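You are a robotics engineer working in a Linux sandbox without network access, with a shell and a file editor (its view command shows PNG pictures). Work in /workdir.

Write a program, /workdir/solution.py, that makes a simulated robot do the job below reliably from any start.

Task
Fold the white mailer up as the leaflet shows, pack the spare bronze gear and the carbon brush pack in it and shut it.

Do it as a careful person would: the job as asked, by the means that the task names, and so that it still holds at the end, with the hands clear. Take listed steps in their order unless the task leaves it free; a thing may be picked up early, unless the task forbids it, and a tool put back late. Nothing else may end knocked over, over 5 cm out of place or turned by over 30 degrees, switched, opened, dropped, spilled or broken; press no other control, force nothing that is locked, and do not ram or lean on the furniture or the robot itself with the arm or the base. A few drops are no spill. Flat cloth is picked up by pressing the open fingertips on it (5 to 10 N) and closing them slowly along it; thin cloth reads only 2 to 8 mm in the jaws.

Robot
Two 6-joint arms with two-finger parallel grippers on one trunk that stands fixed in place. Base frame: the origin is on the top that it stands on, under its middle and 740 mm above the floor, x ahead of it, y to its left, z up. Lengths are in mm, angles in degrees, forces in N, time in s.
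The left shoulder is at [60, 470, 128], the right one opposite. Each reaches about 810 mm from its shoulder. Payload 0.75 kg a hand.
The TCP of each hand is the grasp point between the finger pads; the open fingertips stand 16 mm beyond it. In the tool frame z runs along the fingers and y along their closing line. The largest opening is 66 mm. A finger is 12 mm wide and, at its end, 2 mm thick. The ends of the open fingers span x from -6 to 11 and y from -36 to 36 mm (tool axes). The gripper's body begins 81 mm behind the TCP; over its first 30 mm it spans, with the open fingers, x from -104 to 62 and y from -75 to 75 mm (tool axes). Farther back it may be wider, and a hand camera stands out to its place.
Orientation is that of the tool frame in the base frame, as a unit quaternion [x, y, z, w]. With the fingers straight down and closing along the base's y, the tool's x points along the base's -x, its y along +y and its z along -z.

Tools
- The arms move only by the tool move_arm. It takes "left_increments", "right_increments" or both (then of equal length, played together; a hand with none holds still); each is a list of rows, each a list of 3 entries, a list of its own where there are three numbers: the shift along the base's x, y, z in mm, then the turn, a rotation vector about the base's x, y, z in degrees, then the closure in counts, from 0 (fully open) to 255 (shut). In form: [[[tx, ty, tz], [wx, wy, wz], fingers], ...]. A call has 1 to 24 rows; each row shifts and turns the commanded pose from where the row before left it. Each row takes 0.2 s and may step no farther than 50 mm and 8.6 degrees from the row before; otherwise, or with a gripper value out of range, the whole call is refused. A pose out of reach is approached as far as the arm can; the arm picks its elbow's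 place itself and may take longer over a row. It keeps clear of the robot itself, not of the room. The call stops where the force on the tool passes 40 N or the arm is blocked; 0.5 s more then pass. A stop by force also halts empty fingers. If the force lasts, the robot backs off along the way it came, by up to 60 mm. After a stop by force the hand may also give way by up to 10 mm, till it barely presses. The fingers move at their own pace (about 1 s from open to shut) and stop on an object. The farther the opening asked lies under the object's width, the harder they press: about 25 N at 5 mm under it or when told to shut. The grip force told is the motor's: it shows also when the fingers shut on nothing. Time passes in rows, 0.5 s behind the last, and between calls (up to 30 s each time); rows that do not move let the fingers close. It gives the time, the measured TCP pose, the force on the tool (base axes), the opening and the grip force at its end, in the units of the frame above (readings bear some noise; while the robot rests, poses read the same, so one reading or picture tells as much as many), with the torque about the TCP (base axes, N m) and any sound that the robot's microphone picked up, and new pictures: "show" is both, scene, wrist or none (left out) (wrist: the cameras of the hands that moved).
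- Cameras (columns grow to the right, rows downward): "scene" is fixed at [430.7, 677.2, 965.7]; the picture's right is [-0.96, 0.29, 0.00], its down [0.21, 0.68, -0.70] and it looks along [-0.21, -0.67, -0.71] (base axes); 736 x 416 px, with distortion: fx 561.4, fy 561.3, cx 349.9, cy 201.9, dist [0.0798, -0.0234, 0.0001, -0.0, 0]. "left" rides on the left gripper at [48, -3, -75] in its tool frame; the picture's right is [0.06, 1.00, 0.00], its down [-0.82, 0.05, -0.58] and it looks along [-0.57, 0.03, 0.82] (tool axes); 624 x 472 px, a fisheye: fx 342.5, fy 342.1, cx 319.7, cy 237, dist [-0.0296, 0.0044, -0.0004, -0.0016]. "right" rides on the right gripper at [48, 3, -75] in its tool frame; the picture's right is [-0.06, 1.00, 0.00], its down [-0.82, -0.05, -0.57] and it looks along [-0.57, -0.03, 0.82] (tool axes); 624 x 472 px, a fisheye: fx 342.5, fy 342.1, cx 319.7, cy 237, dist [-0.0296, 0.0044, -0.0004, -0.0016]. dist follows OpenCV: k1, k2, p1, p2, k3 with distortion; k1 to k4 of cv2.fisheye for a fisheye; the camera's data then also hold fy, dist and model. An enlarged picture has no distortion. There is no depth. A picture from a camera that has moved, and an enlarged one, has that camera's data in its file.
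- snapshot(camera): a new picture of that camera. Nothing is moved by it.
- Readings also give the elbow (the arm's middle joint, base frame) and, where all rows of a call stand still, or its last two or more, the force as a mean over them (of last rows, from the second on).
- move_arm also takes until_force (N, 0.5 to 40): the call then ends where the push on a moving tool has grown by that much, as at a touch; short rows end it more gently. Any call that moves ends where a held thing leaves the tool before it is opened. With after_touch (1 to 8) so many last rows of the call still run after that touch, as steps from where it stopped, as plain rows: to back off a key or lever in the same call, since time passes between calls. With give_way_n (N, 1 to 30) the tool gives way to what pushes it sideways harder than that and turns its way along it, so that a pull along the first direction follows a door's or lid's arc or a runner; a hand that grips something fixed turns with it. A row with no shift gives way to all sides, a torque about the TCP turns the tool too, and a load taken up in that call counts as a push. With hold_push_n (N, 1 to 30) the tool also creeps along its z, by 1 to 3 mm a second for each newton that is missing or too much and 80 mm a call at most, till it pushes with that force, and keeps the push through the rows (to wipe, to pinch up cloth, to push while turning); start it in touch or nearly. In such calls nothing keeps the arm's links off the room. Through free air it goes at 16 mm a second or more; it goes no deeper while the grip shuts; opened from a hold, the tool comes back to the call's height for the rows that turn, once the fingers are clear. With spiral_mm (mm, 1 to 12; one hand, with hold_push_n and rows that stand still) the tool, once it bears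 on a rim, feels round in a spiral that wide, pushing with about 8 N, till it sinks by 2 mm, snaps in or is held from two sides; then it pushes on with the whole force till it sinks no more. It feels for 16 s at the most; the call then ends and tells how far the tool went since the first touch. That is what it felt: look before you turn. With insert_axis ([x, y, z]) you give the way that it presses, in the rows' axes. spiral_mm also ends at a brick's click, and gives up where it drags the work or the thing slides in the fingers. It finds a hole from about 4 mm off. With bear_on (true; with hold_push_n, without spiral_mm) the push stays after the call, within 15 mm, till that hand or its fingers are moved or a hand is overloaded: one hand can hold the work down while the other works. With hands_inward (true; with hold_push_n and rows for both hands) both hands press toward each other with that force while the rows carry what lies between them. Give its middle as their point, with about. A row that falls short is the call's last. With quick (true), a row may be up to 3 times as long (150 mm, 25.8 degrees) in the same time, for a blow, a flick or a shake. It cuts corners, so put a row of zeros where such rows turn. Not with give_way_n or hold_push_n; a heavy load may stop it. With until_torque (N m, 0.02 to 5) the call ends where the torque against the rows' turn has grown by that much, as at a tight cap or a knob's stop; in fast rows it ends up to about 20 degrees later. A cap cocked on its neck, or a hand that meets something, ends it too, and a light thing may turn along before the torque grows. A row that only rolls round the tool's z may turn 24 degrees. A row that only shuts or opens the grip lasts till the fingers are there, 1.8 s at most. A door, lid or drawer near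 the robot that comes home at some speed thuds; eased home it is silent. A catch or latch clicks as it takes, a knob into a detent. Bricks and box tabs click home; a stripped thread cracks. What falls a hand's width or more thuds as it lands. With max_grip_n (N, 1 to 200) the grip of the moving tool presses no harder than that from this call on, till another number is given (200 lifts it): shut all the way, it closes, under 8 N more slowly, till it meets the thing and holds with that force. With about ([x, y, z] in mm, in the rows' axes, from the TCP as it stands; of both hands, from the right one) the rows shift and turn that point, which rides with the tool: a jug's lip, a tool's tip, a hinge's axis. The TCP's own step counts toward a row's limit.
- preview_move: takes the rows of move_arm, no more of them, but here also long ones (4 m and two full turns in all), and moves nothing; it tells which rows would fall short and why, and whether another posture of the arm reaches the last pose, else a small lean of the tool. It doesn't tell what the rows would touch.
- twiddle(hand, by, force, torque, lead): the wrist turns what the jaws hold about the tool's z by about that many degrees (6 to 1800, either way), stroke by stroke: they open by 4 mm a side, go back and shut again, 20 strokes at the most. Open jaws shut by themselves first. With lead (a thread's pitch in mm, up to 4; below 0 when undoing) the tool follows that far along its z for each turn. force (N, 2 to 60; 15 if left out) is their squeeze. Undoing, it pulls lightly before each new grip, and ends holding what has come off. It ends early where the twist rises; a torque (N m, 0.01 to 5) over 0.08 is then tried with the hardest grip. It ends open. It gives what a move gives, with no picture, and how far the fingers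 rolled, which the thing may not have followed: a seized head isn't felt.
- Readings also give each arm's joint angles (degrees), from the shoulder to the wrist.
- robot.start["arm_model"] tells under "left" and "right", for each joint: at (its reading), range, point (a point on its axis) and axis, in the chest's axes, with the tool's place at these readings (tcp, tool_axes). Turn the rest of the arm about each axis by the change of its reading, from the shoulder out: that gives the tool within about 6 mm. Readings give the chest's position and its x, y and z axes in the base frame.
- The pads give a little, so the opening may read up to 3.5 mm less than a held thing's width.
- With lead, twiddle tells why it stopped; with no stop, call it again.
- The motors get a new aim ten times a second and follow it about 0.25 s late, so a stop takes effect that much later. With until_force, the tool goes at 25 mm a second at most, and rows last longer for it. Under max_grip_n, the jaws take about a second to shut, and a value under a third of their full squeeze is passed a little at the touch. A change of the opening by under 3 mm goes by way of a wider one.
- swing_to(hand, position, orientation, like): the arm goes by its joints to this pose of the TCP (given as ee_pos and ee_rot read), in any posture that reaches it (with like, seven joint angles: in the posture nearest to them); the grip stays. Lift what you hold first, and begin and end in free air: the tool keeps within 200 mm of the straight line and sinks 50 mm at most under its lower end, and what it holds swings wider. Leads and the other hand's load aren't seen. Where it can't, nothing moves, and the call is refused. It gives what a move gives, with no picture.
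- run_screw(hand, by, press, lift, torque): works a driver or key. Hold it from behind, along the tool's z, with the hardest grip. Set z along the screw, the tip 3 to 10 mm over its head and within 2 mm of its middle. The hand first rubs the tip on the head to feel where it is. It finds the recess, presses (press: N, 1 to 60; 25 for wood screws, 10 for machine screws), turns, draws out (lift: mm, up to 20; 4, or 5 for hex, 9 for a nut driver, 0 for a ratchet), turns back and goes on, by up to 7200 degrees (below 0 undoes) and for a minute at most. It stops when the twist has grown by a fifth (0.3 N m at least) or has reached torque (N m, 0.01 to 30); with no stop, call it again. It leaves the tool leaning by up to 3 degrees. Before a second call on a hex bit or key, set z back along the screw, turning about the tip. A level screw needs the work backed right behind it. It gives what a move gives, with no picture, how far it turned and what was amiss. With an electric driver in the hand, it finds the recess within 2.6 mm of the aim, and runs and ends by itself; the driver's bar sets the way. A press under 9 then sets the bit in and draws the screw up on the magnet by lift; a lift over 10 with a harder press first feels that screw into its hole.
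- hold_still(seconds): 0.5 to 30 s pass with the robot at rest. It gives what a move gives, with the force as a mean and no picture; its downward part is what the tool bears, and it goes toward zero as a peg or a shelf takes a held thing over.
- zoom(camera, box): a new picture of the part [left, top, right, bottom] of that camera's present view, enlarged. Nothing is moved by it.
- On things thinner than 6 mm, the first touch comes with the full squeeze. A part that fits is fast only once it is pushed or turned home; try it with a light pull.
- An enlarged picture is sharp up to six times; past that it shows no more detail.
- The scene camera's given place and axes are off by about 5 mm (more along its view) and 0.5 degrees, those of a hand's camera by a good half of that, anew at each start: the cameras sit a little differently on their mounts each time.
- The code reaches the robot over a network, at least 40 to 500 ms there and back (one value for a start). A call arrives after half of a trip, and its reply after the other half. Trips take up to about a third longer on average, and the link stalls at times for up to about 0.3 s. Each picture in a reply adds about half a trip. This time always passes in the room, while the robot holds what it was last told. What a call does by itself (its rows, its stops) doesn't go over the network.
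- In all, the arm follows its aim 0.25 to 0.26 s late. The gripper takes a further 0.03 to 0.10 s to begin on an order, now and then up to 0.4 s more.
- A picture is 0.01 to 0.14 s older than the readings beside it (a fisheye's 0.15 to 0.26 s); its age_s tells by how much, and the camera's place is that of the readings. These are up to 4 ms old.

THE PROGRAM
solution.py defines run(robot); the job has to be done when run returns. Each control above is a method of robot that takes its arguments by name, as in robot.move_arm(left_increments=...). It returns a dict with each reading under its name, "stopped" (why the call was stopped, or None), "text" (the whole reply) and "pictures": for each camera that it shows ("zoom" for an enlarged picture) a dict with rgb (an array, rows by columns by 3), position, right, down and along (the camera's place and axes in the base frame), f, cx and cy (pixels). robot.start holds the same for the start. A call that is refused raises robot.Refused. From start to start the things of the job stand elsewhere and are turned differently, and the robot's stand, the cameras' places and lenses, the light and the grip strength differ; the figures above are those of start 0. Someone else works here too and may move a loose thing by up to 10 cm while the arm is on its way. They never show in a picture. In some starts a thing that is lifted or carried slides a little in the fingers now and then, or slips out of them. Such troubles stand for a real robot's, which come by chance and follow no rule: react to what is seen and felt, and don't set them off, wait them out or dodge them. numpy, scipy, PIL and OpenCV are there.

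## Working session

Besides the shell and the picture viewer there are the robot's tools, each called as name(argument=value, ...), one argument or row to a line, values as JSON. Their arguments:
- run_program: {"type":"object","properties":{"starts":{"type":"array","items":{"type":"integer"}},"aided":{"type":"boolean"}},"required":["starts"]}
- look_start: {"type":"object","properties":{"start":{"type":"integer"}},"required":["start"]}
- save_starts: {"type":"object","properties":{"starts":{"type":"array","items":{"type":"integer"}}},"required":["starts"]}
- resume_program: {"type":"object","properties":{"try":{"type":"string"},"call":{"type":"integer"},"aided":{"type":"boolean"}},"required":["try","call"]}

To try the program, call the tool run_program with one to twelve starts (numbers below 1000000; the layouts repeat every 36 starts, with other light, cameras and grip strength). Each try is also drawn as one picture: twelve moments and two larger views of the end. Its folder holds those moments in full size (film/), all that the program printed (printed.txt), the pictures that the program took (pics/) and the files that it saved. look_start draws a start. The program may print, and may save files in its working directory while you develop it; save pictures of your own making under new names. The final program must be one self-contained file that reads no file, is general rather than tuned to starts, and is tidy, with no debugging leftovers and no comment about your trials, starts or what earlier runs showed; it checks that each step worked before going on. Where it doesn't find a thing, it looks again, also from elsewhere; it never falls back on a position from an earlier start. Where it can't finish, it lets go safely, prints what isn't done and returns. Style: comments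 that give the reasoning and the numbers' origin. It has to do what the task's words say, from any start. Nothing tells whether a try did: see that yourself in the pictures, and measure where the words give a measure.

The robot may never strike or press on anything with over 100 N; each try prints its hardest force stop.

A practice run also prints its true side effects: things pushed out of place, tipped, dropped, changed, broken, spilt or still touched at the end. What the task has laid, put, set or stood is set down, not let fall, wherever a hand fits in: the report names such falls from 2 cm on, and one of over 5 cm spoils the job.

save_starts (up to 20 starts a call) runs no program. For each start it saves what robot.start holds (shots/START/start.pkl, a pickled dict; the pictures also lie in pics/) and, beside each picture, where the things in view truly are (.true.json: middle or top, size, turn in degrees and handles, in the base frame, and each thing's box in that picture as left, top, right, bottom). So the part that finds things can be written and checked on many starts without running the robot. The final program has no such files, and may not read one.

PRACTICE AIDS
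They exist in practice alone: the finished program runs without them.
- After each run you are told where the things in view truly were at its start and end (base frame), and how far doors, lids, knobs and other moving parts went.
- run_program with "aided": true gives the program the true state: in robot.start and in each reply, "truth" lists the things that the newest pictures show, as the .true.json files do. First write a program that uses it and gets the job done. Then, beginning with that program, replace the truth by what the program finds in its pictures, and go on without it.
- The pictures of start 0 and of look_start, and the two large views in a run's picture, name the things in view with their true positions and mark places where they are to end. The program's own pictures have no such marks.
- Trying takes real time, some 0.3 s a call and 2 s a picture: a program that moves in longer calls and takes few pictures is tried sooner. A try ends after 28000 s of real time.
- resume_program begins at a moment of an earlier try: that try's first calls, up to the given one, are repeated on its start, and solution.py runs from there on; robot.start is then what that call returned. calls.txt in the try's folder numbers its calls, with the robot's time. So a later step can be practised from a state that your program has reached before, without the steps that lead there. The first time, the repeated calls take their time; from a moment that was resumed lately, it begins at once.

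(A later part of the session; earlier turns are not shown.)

run_program(
  starts=[75,78,108,113,116,117,120,121],
  aided=true,
)

```text
start 75: the program ran to its end; ended at 746 s after 369 calls; force stops 0; side effects: none; picture: runs/076_start75/film.png
truly, at the start (base frame, mm): white mailer middle [193.0, 19.0, 2.0], turned 54.0 degrees; spare bronze gear middle [327.0, -222.0, 8.0], turned 83.0 degrees; white mailer inside top [190.0, 21.0, 3.0], turned 54.0 degrees; carbon brush pack middle [214.0, -303.0, 9.0], turned -50.0 degrees; white mailer front wall middle [257.0, -26.0, 2.0], turned to 0.0 degrees (shut 90.0, open 0.0); white mailer right front ear middle [315.0, 57.0, 2.0], turned to -0.0 degrees (shut 90.0, open 0.0); white mailer right outer wall middle [259.0, 110.0, 2.0], turned to -0.0 degrees (shut 90.0, open 0.0); white mailer left front ear middle [197.0, -108.0, 2.0], turned to -0.0 degrees (shut 90.0, open 0.0); white mailer right wall top middle [278.0, 137.0, 2.0], turned to -0.0 degrees (shut 90.0, open 0.0); white mailer left outer wall middle [128.0, -73.0, 2.0], turned to -0.0 degrees (shut 90.0, open 0.0); white mailer back wall middle [130.0, 64.0, 2.0], turned to -0.0 degrees (shut 90.0, open 0.0); white mailer right inner wall middle [296.0, 162.0, 2.0], turned to -0.0 degrees (shut 90.0, open 0.0); white mailer right back ear middle [190.0, 146.0, 2.0], turned to 0.0 degrees (shut 90.0, open 0.0); white mailer left wall top middle [109.0, -99.0, 2.0], turned to -0.0 degrees (shut 90.0, open 0.0); white mailer left back ear middle [72.0, -19.0, 2.0], turned to 0.0 degrees (shut 90.0, open 0.0); white mailer left inner wall middle [91.0, -125.0, 2.0], turned to -0.0 degrees (shut 90.0, open 0.0)
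truly, at the end (base frame, mm): white mailer middle [207.0, 23.0, 1.0], turned 70.0 degrees; spare bronze gear middle [222.0, 46.0, 11.0], turned 12.0 degrees; white mailer inside top [203.0, 24.0, 3.0], turned 70.0 degrees; carbon brush pack middle [201.0, -4.0, 11.0], turned 164.0 degrees; white mailer right lid wing middle [187.0, 129.0, 107.0], turned to 0.2 degrees (shut 90.0, open 0.0); white mailer left lid wing middle [149.0, -35.0, 108.0], turned to 83.2 degrees (shut 90.0, open 0.0); white mailer right wall top middle [235.0, 98.0, 60.0], turned to 88.2 degrees (shut 90.0, open 0.0); white mailer left wall top middle [179.0, -53.0, 59.0], turned to 95.0 degrees (shut 90.0, open 0.0); white mailer left outer wall middle [178.0, -56.0, 31.0], turned to 89.5 degrees (shut 90.0, open 0.0); white mailer right outer wall middle [236.0, 101.0, 31.0], turned to 89.5 degrees (shut 90.0, open 0.0); white mailer left front ear middle [207.0, -63.0, 31.0], turned to 89.4 degrees (shut 90.0, open 0.0); white mailer right front ear middle [263.0, 88.0, 31.0], turned to 89.4 degrees (shut 90.0, open 0.0); white mailer right inner wall middle [233.0, 94.0, 31.0], turned to 91.1 degrees (shut 90.0, open 0.0); white mailer left inner wall middle [181.0, -49.0, 31.0], turned to 84.2 degrees (shut 90.0, open 0.0); white mailer right back ear middle [207.0, 108.0, 30.0], turned to 89.4 degrees (shut 90.0, open 0.0); white mailer left back ear middle [152.0, -42.0, 30.0], turned to 89.4 degrees (shut 90.0, open 0.0)
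truly, parts that move: white mailer front wall turns from 90 (shut) to 0 (open) degrees: 0 at the start, -0.1 to 145.9 on the way, 85.4 at the end; white mailer right front ear turns from 90 (shut) to 0 (open) degrees: -0 at the start, -22.3 to 172 on the way, 89.4 at the end; white mailer right outer wall turns from 90 (shut) to 0 (open) degrees: -0 at the start, -6.1 to 90.4 on the way, 89.5 at the end; white mailer left front ear turns from 90 (shut) to 0 (open) degrees: -0 at the start, -22.3 to 172 on the way, 89.4 at the end; white mailer right wall top turns from 90 (shut) to 0 (open) degrees: -0 at the start, -0.6 to 113.2 on the way, 88.2 at the end; white mailer left outer wall turns from 90 (shut) to 0 (open) degrees: -0 at the start, -0.1 to 90.4 on the way, 89.5 at the end; white mailer back wall turns from 90 (shut) to 0 (open) degrees: -0 at the start, -0 to 145.4 on the way, 87.3 at the end; white mailer right inner wall turns from 90 (shut) to 0 (open) degrees: -0 at the start, -20.2 to 97.2 on the way, 91.1 at the end
the wings: the right hand cannot reach [132. -71. 183.]
Stopped: the wings has not worked. Not done: shut the lid

start 78: the program ran to its end; ended at 757 s after 373 calls; force stops 0; side effects: none; picture: runs/076_start78/film.png
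truly, at the start (base frame, mm): white mailer middle [184.0, 131.0, 2.0], turned 114.0 degrees; spare bronze gear middle [139.0, -175.0, 8.0], turned -70.0 degrees; white mailer inside top [180.0, 130.0, 3.0], turned 114.0 degrees; white mailer left inner wall middle [256.0, -30.0, 2.0], turned to -0.0 degrees (shut 90.0, open 0.0); white mailer left wall top middle [243.0, -1.0, 2.0], turned to -0.0 degrees (shut 90.0, open 0.0); white mailer left outer wall middle [230.0, 29.0, 2.0], turned to -0.0 degrees (shut 90.0, open 0.0); white mailer left front ear middle [295.0, 70.0, 2.0], turned to -0.0 degrees (shut 90.0, open 0.0); white mailer front wall middle [255.0, 163.0, 2.0], turned to 0.0 degrees (shut 90.0, open 0.0); white mailer left back ear middle [155.0, 8.0, 2.0], turned to 0.0 degrees (shut 90.0, open 0.0); white mailer right front ear middle [213.0, 255.0, 2.0], turned to -0.0 degrees (shut 90.0, open 0.0); white mailer right outer wall middle [138.0, 234.0, 2.0], turned to -0.0 degrees (shut 90.0, open 0.0); white mailer left lid wing middle [81.0, -16.0, 2.0], turned to 0.0 degrees (shut 90.0, open 0.0); white mailer right wall top middle [125.0, 264.0, 2.0], turned to -0.0 degrees (shut 90.0, open 0.0); white mailer right inner wall middle [112.0, 292.0, 2.0], turned to -0.0 degrees (shut 90.0, open 0.0); white mailer back wall middle [112.0, 100.0, 2.0], turned to -0.0 degrees (shut 90.0, open 0.0); white mailer right back ear middle [73.0, 193.0, 2.0], turned to 0.0 degrees (shut 90.0, open 0.0)
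truly, at the end (base frame, mm): white mailer middle [228.0, 18.0, 2.0], turned 91.0 degrees; spare bronze gear middle [234.0, 45.0, 11.0], turned -138.0 degrees; white mailer inside top [224.0, 18.0, 3.0], turned 91.0 degrees; carbon brush pack middle [231.0, -10.0, 11.0], turned -1.0 degrees; white mailer right lid wing middle [221.0, 88.0, 91.0], turned to 94.8 degrees (shut 90.0, open 0.0); white mailer left lid wing middle [222.0, -49.0, 92.0], turned to 103.0 degrees (shut 90.0, open 0.0); white mailer left wall top middle [229.0, -62.0, 59.0], turned to 93.8 degrees (shut 90.0, open 0.0); white mailer right wall top middle [227.0, 99.0, 59.0], turned to 95.7 degrees (shut 90.0, open 0.0); white mailer left outer wall middle [229.0, -65.0, 31.0], turned to 89.5 degrees (shut 90.0, open 0.0); white mailer right front ear middle [257.0, 99.0, 31.0], turned to 89.4 degrees (shut 90.0, open 0.0); white mailer right outer wall middle [227.0, 102.0, 31.0], turned to 89.5 degrees (shut 90.0, open 0.0); white mailer left inner wall middle [229.0, -58.0, 31.0], turned to 85.5 degrees (shut 90.0, open 0.0); white mailer right inner wall middle [227.0, 95.0, 31.0], turned to 83.6 degrees (shut 90.0, open 0.0); white mailer tuck flap middle [251.0, 19.0, 141.0], turned to 65.9 degrees (shut 90.0, open 0.0); white mailer lid middle [203.0, 18.0, 101.0], turned to 26.9 degrees (shut 90.0, open 0.0); white mailer front wall middle [280.0, 19.0, 30.0], turned to 85.3 degrees (shut 90.0, open 0.0)
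truly, parts that move: white mailer left inner wall turns from 90 (shut) to 0 (open) degrees: -0 at the start, -22.5 to 109.6 on the way, 85.5 at the end; white mailer left wall top turns from 90 (shut) to 0 (open) degrees: -0 at the start, -0.1 to 109.1 on the way, 93.8 at the end; white mailer left outer wall turns from 90 (shut) to 0 (open) degrees: -0 at the start, -1.1 to 90.3 on the way, 89.5 at the end; white mailer left front ear turns from 90 (shut) to 0 (open) degrees: -0 at the start, -21.7 to 172 on the way, 89.4 at the end; white mailer front wall turns from 90 (shut) to 0 (open) degrees: 0 at the start, -0.1 to 145.7 on the way, 85.3 at the end; white mailer left back ear turns from 90 (shut) to 0 (open) degrees: 0 at the start, -14.8 to 164.5 on the way, 89.4 at the end; white mailer right front ear turns from 90 (shut) to 0 (open) degrees: -0 at the start, -21.7 to 172 on the way, 89.4 at the end; white mailer right outer wall turns from 90 (shut) to 0 (open) degrees: -0 at the start, -0.4 to 90.4 on the way, 89.5 at the end
Stopped: the lid has not worked. Not done: shut the lid

start 108: the program ran to its end; ended at 506 s after 248 calls; force stops 2, the hardest at 48 N; side effects: none; picture: runs/076_start108/film.png
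truly, at the start (base frame, mm): white mailer middle [238.0, -30.0, 2.0], turned 102.0 degrees; spare bronze gear middle [14.0, -265.0, 8.0], turned -96.0 degrees; white mailer inside top [234.0, -31.0, 3.0], turned 102.0 degrees; carbon brush pack middle [133.0, -237.0, 9.0], turned 85.0 degrees; white mailer left inner wall middle [274.0, -203.0, 2.0], turned to -0.0 degrees (shut 90.0, open 0.0); white mailer left wall top middle [268.0, -172.0, 2.0], turned to -0.0 degrees (shut 90.0, open 0.0); white mailer left outer wall middle [261.0, -140.0, 2.0], turned to -0.0 degrees (shut 90.0, open 0.0); white mailer left back ear middle [184.0, -144.0, 2.0], turned to 0.0 degrees (shut 90.0, open 0.0); white mailer left lid wing middle [106.0, -152.0, 2.0], turned to 0.0 degrees (shut 90.0, open 0.0); white mailer left front ear middle [334.0, -114.0, 2.0], turned to -0.0 degrees (shut 90.0, open 0.0); white mailer back wall middle [162.0, -46.0, 2.0], turned to -0.0 degrees (shut 90.0, open 0.0); white mailer lid middle [87.0, -61.0, 2.0], turned to -0.0 degrees (shut 90.0, open 0.0)
truly, at the end (base frame, mm): white mailer middle [232.0, 61.0, 2.0], turned 106.0 degrees; spare bronze gear middle [14.0, -265.0, 8.0], turned -96.0 degrees; white mailer inside top [229.0, 60.0, 3.0], turned 106.0 degrees; carbon brush pack middle [241.0, -339.0, 9.0], turned 30.0 degrees; white mailer left wall top middle [266.0, -58.0, 47.0], turned to 29.6 degrees (shut 90.0, open 0.0); white mailer right lid wing middle [134.0, 130.0, 103.0], turned to -0.1 degrees (shut 90.0, open 0.0); white mailer left inner wall middle [259.0, -34.0, 63.0], turned to 76.6 degrees (shut 90.0, open 0.0); white mailer left lid wing middle [198.0, -24.0, 110.0], turned to 88.5 degrees (shut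 90.0, open 0.0); white mailer right inner wall middle [185.0, 231.0, 3.0], turned to 0.0 degrees (shut 90.0, open 0.0); white mailer right front ear middle [245.0, 148.0, 34.0], turned to 88.8 degrees (shut 90.0, open 0.0); white mailer right wall top middle [193.0, 201.0, 2.0], turned to 0.6 degrees (shut 90.0, open 0.0); white mailer left outer wall middle [260.0, -38.0, 23.0], turned to 47.1 degrees (shut 90.0, open 0.0); white mailer right back ear middle [177.0, 132.0, 33.0], turned to 81.2 degrees (shut 90.0, open 0.0); white mailer left back ear middle [221.0, -26.0, 33.0], turned to 86.1 degrees (shut 90.0, open 0.0); white mailer right outer wall middle [202.0, 170.0, 2.0], turned to 0.6 degrees (shut 90.0, open 0.0); white mailer left front ear middle [288.0, -7.0, 34.0], turned to 88.4 degrees (shut 90.0, open 0.0)
truly, parts that move: white mailer left inner wall turns from 90 (shut) to 0 (open) degrees: -0 at the start, -17.1 to 139.1 on the way, 76.6 at the end; white mailer left wall top turns from 90 (shut) to 0 (open) degrees: -0 at the start, -0.2 to 113 on the way, 29.6 at the end; white mailer left outer wall turns from 90 (shut) to 0 (open) degrees: -0 at the start, -0.1 to 90.4 on the way, 47.1 at the end; white mailer left back ear turns from 90 (shut) to 0 (open) degrees: 0 at the start, -15.2 to 168.4 on the way, 86.1 at the end; white mailer left lid wing turns from 90 (shut) to 0 (open) degrees: 0 at the start, -9.2 to 113.4 on the way, 88.5 at the end; white mailer left front ear turns from 90 (shut) to 0 (open) degrees: -0 at the start, -20.2 to 172 on the way, 88.4 at the end; white mailer back wall turns from 90 (shut) to 0 (open) degrees: -0 at the start, -0 to 145.6 on the way, 77.5 at the end; white mailer lid turns from 90 (shut) to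 0 (open) degrees: -0 at the start, -7.8 to 5.1 on the way, -4.8 at the end
the right side wall: stopped in row 3 (right hand): the force on the tool passed its limit at 40 N (the readings are from after the stop); the commanded pose is now the measured one
the right side wall: stopped in row 3 (right hand): the force on the tool passed its limit at 48 N (the readings are from after the stop); the commanded pose is now the measured one
Stopped: the right side wall has not worked. Not done: roll the side walls over; pack the gear and the brush pack; shut the lid

start 113: the program ran to its end; ended at 555 s after 249 calls; force stops 1, the hardest at 40 N; side effects: none; picture: runs/076_start113/film.png
truly, at the start (base frame, mm): white mailer middle [221.0, 126.0, 2.0], turned 103.0 degrees; spare bronze gear middle [156.0, -218.0, 8.0], turned -158.0 degrees; white mailer inside top [217.0, 125.0, 3.0], turned 103.0 degrees; carbon brush pack middle [37.0, -128.0, 9.0], turned -50.0 degrees; white mailer left inner wall middle [261.0, -45.0, 2.0], turned to -0.0 degrees (shut 90.0, open 0.0); white mailer front wall middle [296.0, 144.0, 2.0], turned to 0.0 degrees (shut 90.0, open 0.0); white mailer left wall top middle [254.0, -15.0, 2.0], turned to -0.0 degrees (shut 90.0, open 0.0); white mailer left front ear middle [318.0, 45.0, 2.0], turned to -0.0 degrees (shut 90.0, open 0.0); white mailer right front ear middle [272.0, 242.0, 2.0], turned to -0.0 degrees (shut 90.0, open 0.0); white mailer left outer wall middle [246.0, 17.0, 2.0], turned to -0.0 degrees (shut 90.0, open 0.0); white mailer left back ear middle [169.0, 10.0, 2.0], turned to 0.0 degrees (shut 90.0, open 0.0); white mailer right outer wall middle [195.0, 236.0, 2.0],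 turned to -0.0 degrees (shut 90.0, open 0.0); white mailer right wall top middle [187.0, 267.0, 2.0], turned to -0.0 degrees (shut 90.0, open 0.0); white mailer back wall middle [145.0, 108.0, 2.0], turned to -0.0 degrees (shut 90.0, open 0.0); white mailer right inner wall middle [180.0, 298.0, 2.0], turned to -0.0 degrees (shut 90.0, open 0.0); white mailer left lid wing middle [92.0, 0.0, 2.0], turned to 0.0 degrees (shut 90.0, open 0.0)
truly, at the end (base frame, mm): white mailer middle [235.0, 45.0, 2.0], turned 99.0 degrees; spare bronze gear middle [251.0, -335.0, 8.0], turned 161.0 degrees; white mailer inside top [231.0, 44.0, 3.0], turned 99.0 degrees; carbon brush pack middle [168.0, -321.0, 9.0], turned 51.0 degrees; white mailer right lid wing middle [144.0, 124.0, 103.0], turned to -0.5 degrees (shut 90.0, open 0.0); white mailer left inner wall middle [256.0, -80.0, 67.0], turned to 2.8 degrees (shut 90.0, open 0.0); white mailer left lid wing middle [188.0, -51.0, 108.0], turned to 46.3 degrees (shut 90.0, open 0.0); white mailer right front ear middle [259.0, 130.0, 34.0], turned to 89.6 degrees (shut 90.0, open 0.0); white mailer left wall top middle [257.0, -85.0, 36.0], turned to 63.9 degrees (shut 90.0, open 0.0); white mailer right back ear middle [188.0, 119.0, 33.0], turned to 86.2 degrees (shut 90.0, open 0.0); white mailer right wall top middle [211.0, 188.0, 2.0], turned to 0.9 degrees (shut 90.0, open 0.0); white mailer right inner wall middle [206.0, 219.0, 3.0], turned to 0.1 degrees (shut 90.0, open 0.0); white mailer right outer wall middle [217.0, 156.0, 2.0], turned to 0.3 degrees (shut 90.0, open 0.0); white mailer tuck flap middle [138.0, 28.0, 172.0], turned to 0.2 degrees (shut 90.0, open 0.0); white mailer left outer wall middle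 [253.0, -62.0, 17.0], turned to 32.6 degrees (shut 90.0, open 0.0); white mailer lid middle [159.0, 32.0, 103.0], turned to -4.2 degrees (shut 90.0, open 0.0)
truly, parts that move: white mailer left inner wall turns from 90 (shut) to 0 (open) degrees: -0 at the start, -17.3 to 44.1 on the way, 2.8 at the end; white mailer front wall turns from 90 (shut) to 0 (open) degrees: 0 at the start, 0 to 144.7 on the way, 72.3 at the end; white mailer left wall top turns from 90 (shut) to 0 (open) degrees: -0 at the start, -0.1 to 115.6 on the way, 63.9 at the end; white mailer left front ear turns from 90 (shut) to 0 (open) degrees: -0 at the start, -19.9 to 172 on the way, 89.3 at the end; white mailer right front ear turns from 90 (shut) to 0 (open) degrees: -0 at the start, -19.9 to 172 on the way, 89.6 at the end; white mailer left outer wall turns from 90 (shut) to 0 (open) degrees: -0 at the start, -0.1 to 67.8 on the way, 32.6 at the end; white mailer left back ear turns from 90 (shut) to 0 (open) degrees: 0 at the start, -15.8 to 167.3 on the way, 86.1 at the end; white mailer right outer wall turns from 90 (shut) to 0 (open) degrees: -0 at the start, -1.8 to 3.5 on the way, 0.3 at the end
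the right side wall: stopped in row 3 (right hand): the force on the tool passed its limit at 40 N (the readings are from after the stop); the commanded pose is now the measured one
Stopped: the mailer is not to be seen. Not done: roll the side walls over; pack the gear and the brush pack; shut the lid

start 116: the program ran to its end; ended at 495 s after 248 calls; force stops 2, the hardest at 40 N; side effects: none; picture: runs/076_start116/film.png
truly, at the start (base frame, mm): white mailer middle [148.0, -18.0, 2.0], turned 98.0 degrees; spare bronze gear middle [59.0, -282.0, 8.0], turned -42.0 degrees; white mailer inside top [145.0, -19.0, 3.0], turned 98.0 degrees; carbon brush pack middle [236.0, -333.0, 9.0], turned 26.0 degrees; white mailer left inner wall middle [173.0, -193.0, 2.0], turned to -0.0 degrees (shut 90.0, open 0.0); white mailer left wall top middle [168.0, -162.0, 2.0], turned to -0.0 degrees (shut 90.0, open 0.0); white mailer left outer wall middle [164.0, -130.0, 2.0], turned to -0.0 degrees (shut 90.0, open 0.0); white mailer left front ear middle [238.0, -108.0, 2.0], turned to -0.0 degrees (shut 90.0, open 0.0); white mailer left back ear middle [87.0, -129.0, 2.0], turned to 0.0 degrees (shut 90.0, open 0.0)
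truly, at the end (base frame, mm): white mailer middle [242.0, 76.0, 2.0], turned 117.0 degrees; spare bronze gear middle [59.0, -282.0, 8.0], turned -42.0 degrees; white mailer inside top [239.0, 74.0, 3.0], turned 117.0 degrees; carbon brush pack middle [236.0, -333.0, 9.0], turned 26.0 degrees; white mailer left lid wing middle [225.0, -30.0, 108.0], turned to 48.9 degrees (shut 90.0, open 0.0); white mailer left inner wall middle [300.0, -36.0, 69.0], turned to 2.3 degrees (shut 90.0, open 0.0); white mailer left wall top middle [302.0, -41.0, 38.0], turned to 63.6 degrees (shut 90.0, open 0.0); white mailer right lid wing middle [130.0, 122.0, 103.0], turned to -0.5 degrees (shut 90.0, open 0.0); white mailer right inner wall middle [162.0, 232.0, 3.0], turned to 0.1 degrees (shut 90.0, open 0.0); white mailer right front ear middle [237.0, 163.0, 33.0], turned to 88.9 degrees (shut 90.0, open 0.0); white mailer left back ear middle [249.0, -13.0, 33.0], turned to 84.8 degrees (shut 90.0, open 0.0); white mailer left outer wall middle [292.0, -20.0, 18.0], turned to 34.2 degrees (shut 90.0, open 0.0); white mailer right wall top middle [176.0, 204.0, 2.0], turned to 0.7 degrees (shut 90.0, open 0.0); white mailer right back ear middle [174.0, 132.0, 33.0], turned to 84.5 degrees (shut 90.0, open 0.0); white mailer right outer wall middle [191.0, 176.0, 2.0], turned to 0.5 degrees (shut 90.0, open 0.0); white mailer left front ear middle [310.0, 20.0, 33.0], turned to 89.7 degrees (shut 90.0, open 0.0)
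truly, parts that move: white mailer left inner wall turns from 90 (shut) to 0 (open) degrees: -0 at the start, -20.8 to 35.4 on the way, 2.3 at the end; white mailer left wall top turns from 90 (shut) to 0 (open) degrees: -0 at the start, -0.4 to 117.7 on the way, 63.6 at the end; white mailer left outer wall turns from 90 (shut) to 0 (open) degrees: -0 at the start, -0.1 to 74.4 on the way, 34.2 at the end; white mailer left front ear turns from 90 (shut) to 0 (open) degrees: -0 at the start, -24.5 to 172 on the way, 89.7 at the end; white mailer left back ear turns from 90 (shut) to 0 (open) degrees: 0 at the start, -14 to 166.2 on the way, 84.8 at the end; white mailer right inner wall turns from 90 (shut) to 0 (open) degrees: -0 at the start, -0 to 0.5 on the way, 0.1 at the end; white mailer right wall top turns from 90 (shut) to 0 (open) degrees: -0 at the start, -0.4 to 0.8 on the way, 0.7 at the end; white mailer right front ear turns from 90 (shut) to 0 (open) degrees: -0 at the start, -24.5 to 172 on the way, 88.9 at the end
the right side wall: stopped in row 3 (right hand): the force on the tool passed its limit at 40 N (the readings are from after the stop); the commanded pose is now the measured one
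the right side wall: stopped in row 3 (right hand): the force on the tool passed its limit at 40 N (the readings are from after the stop); the commanded pose is now the measured one
Stopped: the right side wall has not worked. Not done: roll the side walls over; pack the gear and the brush pack; shut the lid

start 117: the program ran to its end; ended at 187 s after 101 calls; force stops 0; side effects: none; picture: runs/076_start117/film.png
truly, at the start (base frame, mm): white mailer middle [265.0, 104.0, 2.0], turned 69.0 degrees; spare bronze gear middle [68.0, -198.0, 8.0], turned 114.0 degrees; white mailer inside top [261.0, 105.0, 3.0], turned 69.0 degrees; carbon brush pack middle [339.0, -214.0, 9.0], turned 145.0 degrees; white mailer right front ear middle [373.0, 171.0, 2.0], turned to -0.0 degrees (shut 90.0, open 0.0); white mailer right outer wall middle [305.0, 209.0, 2.0], turned to -0.0 degrees (shut 90.0, open 0.0); white mailer front wall middle [338.0, 76.0, 2.0], turned to 0.0 degrees (shut 90.0, open 0.0); white mailer right wall top middle [316.0, 239.0, 2.0], turned to -0.0 degrees (shut 90.0, open 0.0); white mailer right inner wall middle [328.0, 269.0, 2.0], turned to -0.0 degrees (shut 90.0, open 0.0); white mailer right back ear middle [229.0, 226.0, 2.0], turned to 0.0 degrees (shut 90.0, open 0.0); white mailer back wall middle [192.0, 132.0, 2.0], turned to -0.0 degrees (shut 90.0, open 0.0); white mailer left front ear middle [301.0, -18.0, 2.0], turned to -0.0 degrees (shut 90.0, open 0.0); white mailer left outer wall middle [225.0, -1.0, 2.0], turned to -0.0 degrees (shut 90.0, open 0.0); white mailer right lid wing middle [154.0, 246.0, 2.0], turned to 0.0 degrees (shut 90.0, open 0.0); white mailer left inner wall middle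 [203.0, -61.0, 2.0], turned to -0.0 degrees (shut 90.0, open 0.0); white mailer left wall top middle [214.0, -32.0, 2.0], turned to -0.0 degrees (shut 90.0, open 0.0)
truly, at the end (base frame, mm): white mailer middle [318.0, -27.0, 2.0], turned 91.0 degrees; spare bronze gear middle [244.0, -336.0, 8.0], turned 53.0 degrees; white mailer inside top [314.0, -27.0, 3.0], turned 91.0 degrees; carbon brush pack middle [159.0, -323.0, 9.0], turned -130.0 degrees; white mailer left inner wall middle [320.0, -203.0, 2.0], turned to 0.1 degrees (shut 90.0, open 0.0); white mailer right inner wall middle [316.0, 150.0, 2.0], turned to 0.1 degrees (shut 90.0, open 0.0); white mailer left wall top middle [319.0, -172.0, 2.0], turned to -0.1 degrees (shut 90.0, open 0.0); white mailer right wall top middle [316.0, 118.0, 2.0], turned to -0.1 degrees (shut 90.0, open 0.0); white mailer left outer wall middle [319.0, -139.0, 2.0], turned to 0.0 degrees (shut 90.0, open 0.0); white mailer right outer wall middle [317.0, 86.0, 2.0], turned to 0.0 degrees (shut 90.0, open 0.0); white mailer left back ear middle [242.0, -129.0, 2.0], turned to 0.0 degrees (shut 90.0, open 0.0); white mailer left front ear middle [395.0, -127.0, 2.0], turned to -0.0 degrees (shut 90.0, open 0.0); white mailer right front ear middle [393.0, 75.0, 2.0], turned to 0.0 degrees (shut 90.0, open 0.0); white mailer right back ear middle [240.0, 74.0, 2.0], turned to 0.1 degrees (shut 90.0, open 0.0); white mailer left lid wing middle [164.0, -121.0, 2.0], turned to 0.0 degrees (shut 90.0, open 0.0); white mailer right lid wing middle [162.0, 65.0, 2.0], turned to 0.0 degrees (shut 90.0, open 0.0)
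truly, parts that move: white mailer right front ear turns from 90 (shut) to 0 (open) degrees: -0 at the start, -0 to -0 on the way, 0 at the end; white mailer right outer wall turns from 90 (shut) to 0 (open) degrees: -0 at the start, -0.1 to -0 on the way, 0 at the end; white mailer front wall turns from 90 (shut) to 0 (open) degrees: 0 at the start, 0 to 0 on the way, 0 at the end; white mailer right wall top turns from 90 (shut) to 0 (open) degrees: -0 at the start, -0.3 to -0 on the way, -0.1 at the end; white mailer right inner wall turns from 90 (shut) to 0 (open) degrees: -0 at the start, -0 to 0.3 on the way, 0.1 at the end; white mailer right back ear turns from 90 (shut) to 0 (open) degrees: 0 at the start, 0 to 0.1 on the way, 0.1 at the end; white mailer back wall turns from 90 (shut) to 0 (open) degrees: -0 at the start, -0 to -0 on the way, 0 at the end; white mailer left front ear turns from 90 (shut) to 0 (open) degrees: -0 at the start, -0 to -0 on the way, -0 at the end
the front wall: the right hand cannot reach [410. -63.  84.]
the front wall: the right hand cannot reach [410. -63.  84.]
Stopped: the front wall has not worked. Not done: raise the front and back wall; fold the ears in; roll the side walls over; pack the gear and the brush pack; shut the lid

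start 120: the program ran to its end; ended at 914 s after 439 calls; force stops 1, the hardest at 40 N; side effects: none; picture: runs/076_start120/film.png
truly, at the start (base frame, mm): white mailer middle [189.0, 21.0, 2.0], turned 116.0 degrees; spare bronze gear middle [177.0, -223.0, 8.0], turned -77.0 degrees; white mailer inside top [186.0, 19.0, 3.0], turned 116.0 degrees; carbon brush pack middle [80.0, -225.0, 9.0], turned 59.0 degrees; white mailer left inner wall middle [265.0, -138.0, 2.0], turned to -0.0 degrees (shut 90.0, open 0.0); white mailer left wall top middle [252.0, -110.0, 2.0], turned to -0.0 degrees (shut 90.0, open 0.0)
truly, at the end (base frame, mm): white mailer middle [216.0, 48.0, 1.0], turned 103.0 degrees; spare bronze gear middle [188.0, 61.0, 11.0], turned -134.0 degrees; white mailer inside top [212.0, 47.0, 3.0], turned 103.0 degrees; carbon brush pack middle [205.0, 15.0, 11.0], turned 19.0 degrees; white mailer right lid wing middle [150.0, 129.0, 104.0], turned to 1.2 degrees (shut 90.0, open 0.0); white mailer left inner wall middle [245.0, -78.0, 52.0], turned to 2.8 degrees (shut 90.0, open 0.0); white mailer right wall top middle [197.0, 127.0, 60.0], turned to 75.8 degrees (shut 90.0, open 0.0); white mailer left lid wing middle [199.0, -49.0, 102.0], turned to 23.2 degrees (shut 90.0, open 0.0); white mailer right front ear middle [237.0, 135.0, 35.0], turned to 89.6 degrees (shut 90.0, open 0.0); white mailer left wall top middle [247.0, -86.0, 22.0], turned to 86.3 degrees (shut 90.0, open 0.0); white mailer right outer wall middle [197.0, 130.0, 31.0], turned to 89.5 degrees (shut 90.0, open 0.0); white mailer right inner wall middle [198.0, 123.0, 33.0], turned to 103.3 degrees (shut 90.0, open 0.0); white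 mailer tuck flap middle [205.0, 46.0, 160.0], turned to 50.6 degrees (shut 90.0, open 0.0); white mailer right back ear middle [166.0, 119.0, 32.0], turned to 89.3 degrees (shut 90.0, open 0.0); white mailer left front ear middle [274.0, -22.0, 35.0], turned to 84.7 degrees (shut 90.0, open 0.0); white mailer left outer wall middle [241.0, -60.0, 10.0], turned to 17.3 degrees (shut 90.0, open 0.0)
truly, parts that move: white mailer left inner wall turns from 90 (shut) to 0 (open) degrees: -0 at the start, -14.8 to 43.3 on the way, 2.8 at the end; white mailer left wall top turns from 90 (shut) to 0 (open) degrees: -0 at the start, -0.2 to 144.4 on the way, 86.3 at the end; white mailer right front ear turns from 90 (shut) to 0 (open) degrees: -0 at the start, -21.4 to 172 on the way, 89.6 at the end; white mailer right inner wall turns from 90 (shut) to 0 (open) degrees: -0 at the start, -34.6 to 107.1 on the way, 103.3 at the end; white mailer right wall top turns from 90 (shut) to 0 (open) degrees: -0 at the start, -0.7 to 116.3 on the way, 75.8 at the end; white mailer right outer wall turns from 90 (shut) to 0 (open) degrees: -0 at the start, -3.7 to 90.5 on the way, 89.5 at the end; white mailer left back ear turns from 90 (shut) to 0 (open) degrees: 0 at the start, -15.7 to 168.7 on the way, 67.3 at the end; white mailer left outer wall turns from 90 (shut) to 0 (open) degrees: -0 at the start, -0.1 to 68.2 on the way, 17.3 at the end
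the right side wall: stopped in row 2 (right hand): the force on the tool passed its limit at 40 N (the readings are from after the stop); the commanded pose is now the measured one
the right side wall: a finger has slipped off its ear
the left side wall: a flap could not be lifted off the table
the wings: a wing is not between the fingers
Stopped: the wings has not worked. Not done: shut the lid

start 121: the program ran to its end; ended at 495 s after 250 calls; force stops 2, the hardest at 40 N; side effects: none; picture: runs/076_start121/film.png
truly, at the start (base frame, mm): white mailer middle [237.0, 1.0, 2.0], turned 68.0 degrees; spare bronze gear middle [192.0, -319.0, 8.0], turned 16.0 degrees; white mailer inside top [234.0, 3.0, 3.0], turned 68.0 degrees; carbon brush pack middle [15.0, -268.0, 9.0], turned 66.0 degrees; white mailer right inner wall middle [305.0, 164.0, 2.0], turned to -0.0 degrees (shut 90.0, open 0.0); white mailer left inner wall middle [170.0, -162.0, 2.0], turned to -0.0 degrees (shut 90.0, open 0.0); white mailer left front ear middle [270.0, -122.0, 2.0], turned to -0.0 degrees (shut 90.0, open 0.0); white mailer right wall top middle [293.0, 135.0, 2.0], turned to -0.0 degrees (shut 90.0, open 0.0); white mailer left wall top middle [182.0, -133.0, 2.0], turned to -0.0 degrees (shut 90.0, open 0.0)
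truly, at the end (base frame, mm): white mailer middle [242.0, 80.0, 2.0], turned 113.0 degrees; spare bronze gear middle [192.0, -319.0, 8.0], turned 16.0 degrees; white mailer inside top [238.0, 78.0, 3.0], turned 113.0 degrees; carbon brush pack middle [15.0, -268.0, 9.0], turned 66.0 degrees; white mailer left inner wall middle [292.0, -37.0, 68.0], turned to 2.3 degrees (shut 90.0, open 0.0); white mailer left lid wing middle [217.0, -24.0, 108.0], turned to 49.3 degrees (shut 90.0, open 0.0); white mailer left wall top middle [293.0, -41.0, 37.0], turned to 63.1 degrees (shut 90.0, open 0.0); white mailer right lid wing middle [133.0, 135.0, 103.0], turned to -0.7 degrees (shut 90.0, open 0.0); white mailer right inner wall middle [174.0, 242.0, 2.0], turned to 0.1 degrees (shut 90.0, open 0.0); white mailer right front ear middle [244.0, 167.0, 34.0], turned to 89.5 degrees (shut 90.0, open 0.0); white mailer right wall top middle [186.0, 213.0, 2.0], turned to 0.6 degrees (shut 90.0, open 0.0); white mailer left outer wall middle [284.0, -20.0, 17.0], turned to 32.9 degrees (shut 90.0, open 0.0); white mailer left back ear middle [242.0, -10.0, 33.0], turned to 84.1 degrees (shut 90.0, open 0.0); white mailer right back ear middle [177.0, 142.0, 33.0], turned to 82.0 degrees (shut 90.0, open 0.0); white mailer right outer wall middle [198.0, 183.0, 2.0], turned to 0.3 degrees (shut 90.0, open 0.0); white mailer left front ear middle [306.0, 20.0, 34.0], turned to 88.9 degrees (shut 90.0, open 0.0)
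truly, parts that move: white mailer right inner wall turns from 90 (shut) to 0 (open) degrees: -0 at the start, -0 to 0.3 on the way, 0.1 at the end; white mailer left inner wall turns from 90 (shut) to 0 (open) degrees: -0 at the start, -15.9 to 36 on the way, 2.3 at the end; white mailer left front ear turns from 90 (shut) to 0 (open) degrees: -0 at the start, -19.4 to 172 on the way, 88.9 at the end; white mailer right wall top turns from 90 (shut) to 0 (open) degrees: -0 at the start, -0.4 to 0.7 on the way, 0.6 at the end; white mailer left wall top turns from 90 (shut) to 0 (open) degrees: -0 at the start, -0.1 to 117.1 on the way, 63.1 at the end; white mailer right back ear turns from 90 (shut) to 0 (open) degrees: 0 at the start, -15 to 161.7 on the way, 82 at the end; white mailer right lid wing turns from 90 (shut) to 0 (open) degrees: 0 at the start, -0.7 to 0.2 on the way, -0.7 at the end; white mailer left outer wall turns from 90 (shut) to 0 (open) degrees: -0 at the start, -0.1 to 71.9 on the way, 32.9 at the end
the right side wall: stopped in row 3 (right hand): the force on the tool passed its limit at 40 N (the readings are from after the stop); the commanded pose is now the measured one
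the right side wall: stopped in row 3 (right hand): the force on the tool passed its limit at 40 N (the readings are from after the stop); the commanded pose is now the measured one
Stopped: the right side wall has not worked. Not done: roll the side walls over; pack the gear and the brush pack; shut the lid
```

resume_program(
  try="075_start87",
  call=357,
  aided=true,
)

```text
start 87: the program ran to its end; ended at 834 s after 12 calls; force stops 1, the hardest at 48 N; side effects: spares box lid is still touched; spares box flap is still touched; spares box right side is still touched; spares box right roll is still touched; picture: runs/077_start87/film.png
truly, at the start (base frame, mm): white mailer middle [223.0, 96.0, 2.0], turned 64.0 degrees; spare bronze gear middle [172.0, -201.0, 8.0], turned 98.0 degrees; white mailer inside top [219.0, 97.0, 3.0], turned 64.0 degrees; carbon brush pack middle [18.0, -252.0, 9.0], turned 0.0 degrees; white mailer front wall middle [292.0, 61.0, 2.0], turned to 0.0 degrees (shut 90.0, open 0.0); white mailer right front ear middle [336.0, 153.0, 2.0], turned to -0.0 degrees (shut 90.0, open 0.0); white mailer left front ear middle [247.0, -29.0, 2.0], turned to -0.0 degrees (shut 90.0, open 0.0); white mailer right outer wall middle [272.0, 197.0, 2.0], turned to -0.0 degrees (shut 90.0, open 0.0); white mailer left outer wall middle [173.0, -5.0, 2.0], turned to -0.0 degrees (shut 90.0, open 0.0); white mailer right wall top middle [287.0, 226.0, 2.0], turned to -0.0 degrees (shut 90.0, open 0.0); white mailer left wall top middle [159.0, -34.0, 2.0], turned to -0.0 degrees (shut 90.0, open 0.0); white mailer back wall middle [153.0, 130.0, 2.0], turned to -0.0 degrees (shut 90.0, open 0.0); white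 mailer right inner wall middle [300.0, 254.0, 2.0], turned to -0.0 degrees (shut 90.0, open 0.0); white mailer left inner wall middle [145.0, -63.0, 2.0], turned to -0.0 degrees (shut 90.0, open 0.0); white mailer right back ear middle [199.0, 220.0, 2.0], turned to 0.0 degrees (shut 90.0, open 0.0); white mailer left back ear middle [109.0, 39.0, 2.0], turned to 0.0 degrees (shut 90.0, open 0.0)
truly, at the end (base frame, mm): white mailer middle [224.0, 3.0, 1.0], turned 87.0 degrees; spare bronze gear middle [231.0, 27.0, 11.0], turned 25.0 degrees; white mailer inside top [220.0, 3.0, 3.0], turned 87.0 degrees; carbon brush pack middle [228.0, -26.0, 11.0], turned -3.0 degrees; white mailer tuck flap middle [252.0, 2.0, 123.0], turned to 87.0 degrees (shut 90.0, open 0.0); white mailer right wall top middle [228.0, 82.0, 60.0], turned to 84.7 degrees (shut 90.0, open 0.0); white mailer right lid wing middle [224.0, 73.0, 86.0], turned to 95.9 degrees (shut 90.0, open 0.0); white mailer right outer wall middle [228.0, 86.0, 31.0], turned to 90.5 degrees (shut 90.0, open 0.0); white mailer lid middle [204.0, 4.0, 98.0], turned to 33.8 degrees (shut 90.0, open 0.0); white mailer right inner wall middle [228.0, 79.0, 32.0], turned to 94.5 degrees (shut 90.0, open 0.0); white mailer right back ear middle [201.0, 84.0, 28.0], turned to 91.2 degrees (shut 90.0, open 0.0); white mailer right front ear middle [258.0, 81.0, 31.0], turned to 90.8 degrees (shut 90.0, open 0.0); white mailer left lid wing middle [217.0, -64.0, 86.0], turned to 103.2 degrees (shut 90.0, open 0.0); white mailer front wall middle [276.0, 1.0, 30.0], turned to 84.5 degrees (shut 90.0, open 0.0); white mailer left wall top middle [220.0, -77.0, 59.0], turned to 94.7 degrees (shut 90.0, open 0.0);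 white mailer back wall middle [176.0, 6.0, 31.0], turned to 91.3 degrees (shut 90.0, open 0.0)
truly, parts that move: white mailer front wall turns from 90 (shut) to 0 (open) degrees: 0 at the start, 0 to 146 on the way, 84.5 at the end; white mailer right front ear turns from 90 (shut) to 0 (open) degrees: -0 at the start, -22.9 to 172 on the way, 90.8 at the end; white mailer left front ear turns from 90 (shut) to 0 (open) degrees: -0 at the start, -22.9 to 172 on the way, 89.4 at the end; white mailer right outer wall turns from 90 (shut) to 0 (open) degrees: -0 at the start, -1.6 to 90.5 on the way, 90.5 at the end; white mailer left outer wall turns from 90 (shut) to 0 (open) degrees: -0 at the start, -0.1 to 90.4 on the way, 89.5 at the end; white mailer right wall top turns from 90 (shut) to 0 (open) degrees: -0 at the start, -0.5 to 122.8 on the way, 84.7 at the end; white mailer left wall top turns from 90 (shut) to 0 (open) degrees: -0 at the start, -0.2 to 118.6 on the way, 94.7 at the end; white mailer back wall turns from 90 (shut) to 0 (open) degrees: -0 at the start, -0 to 146 on the way, 91.3 at the end
EXC
```

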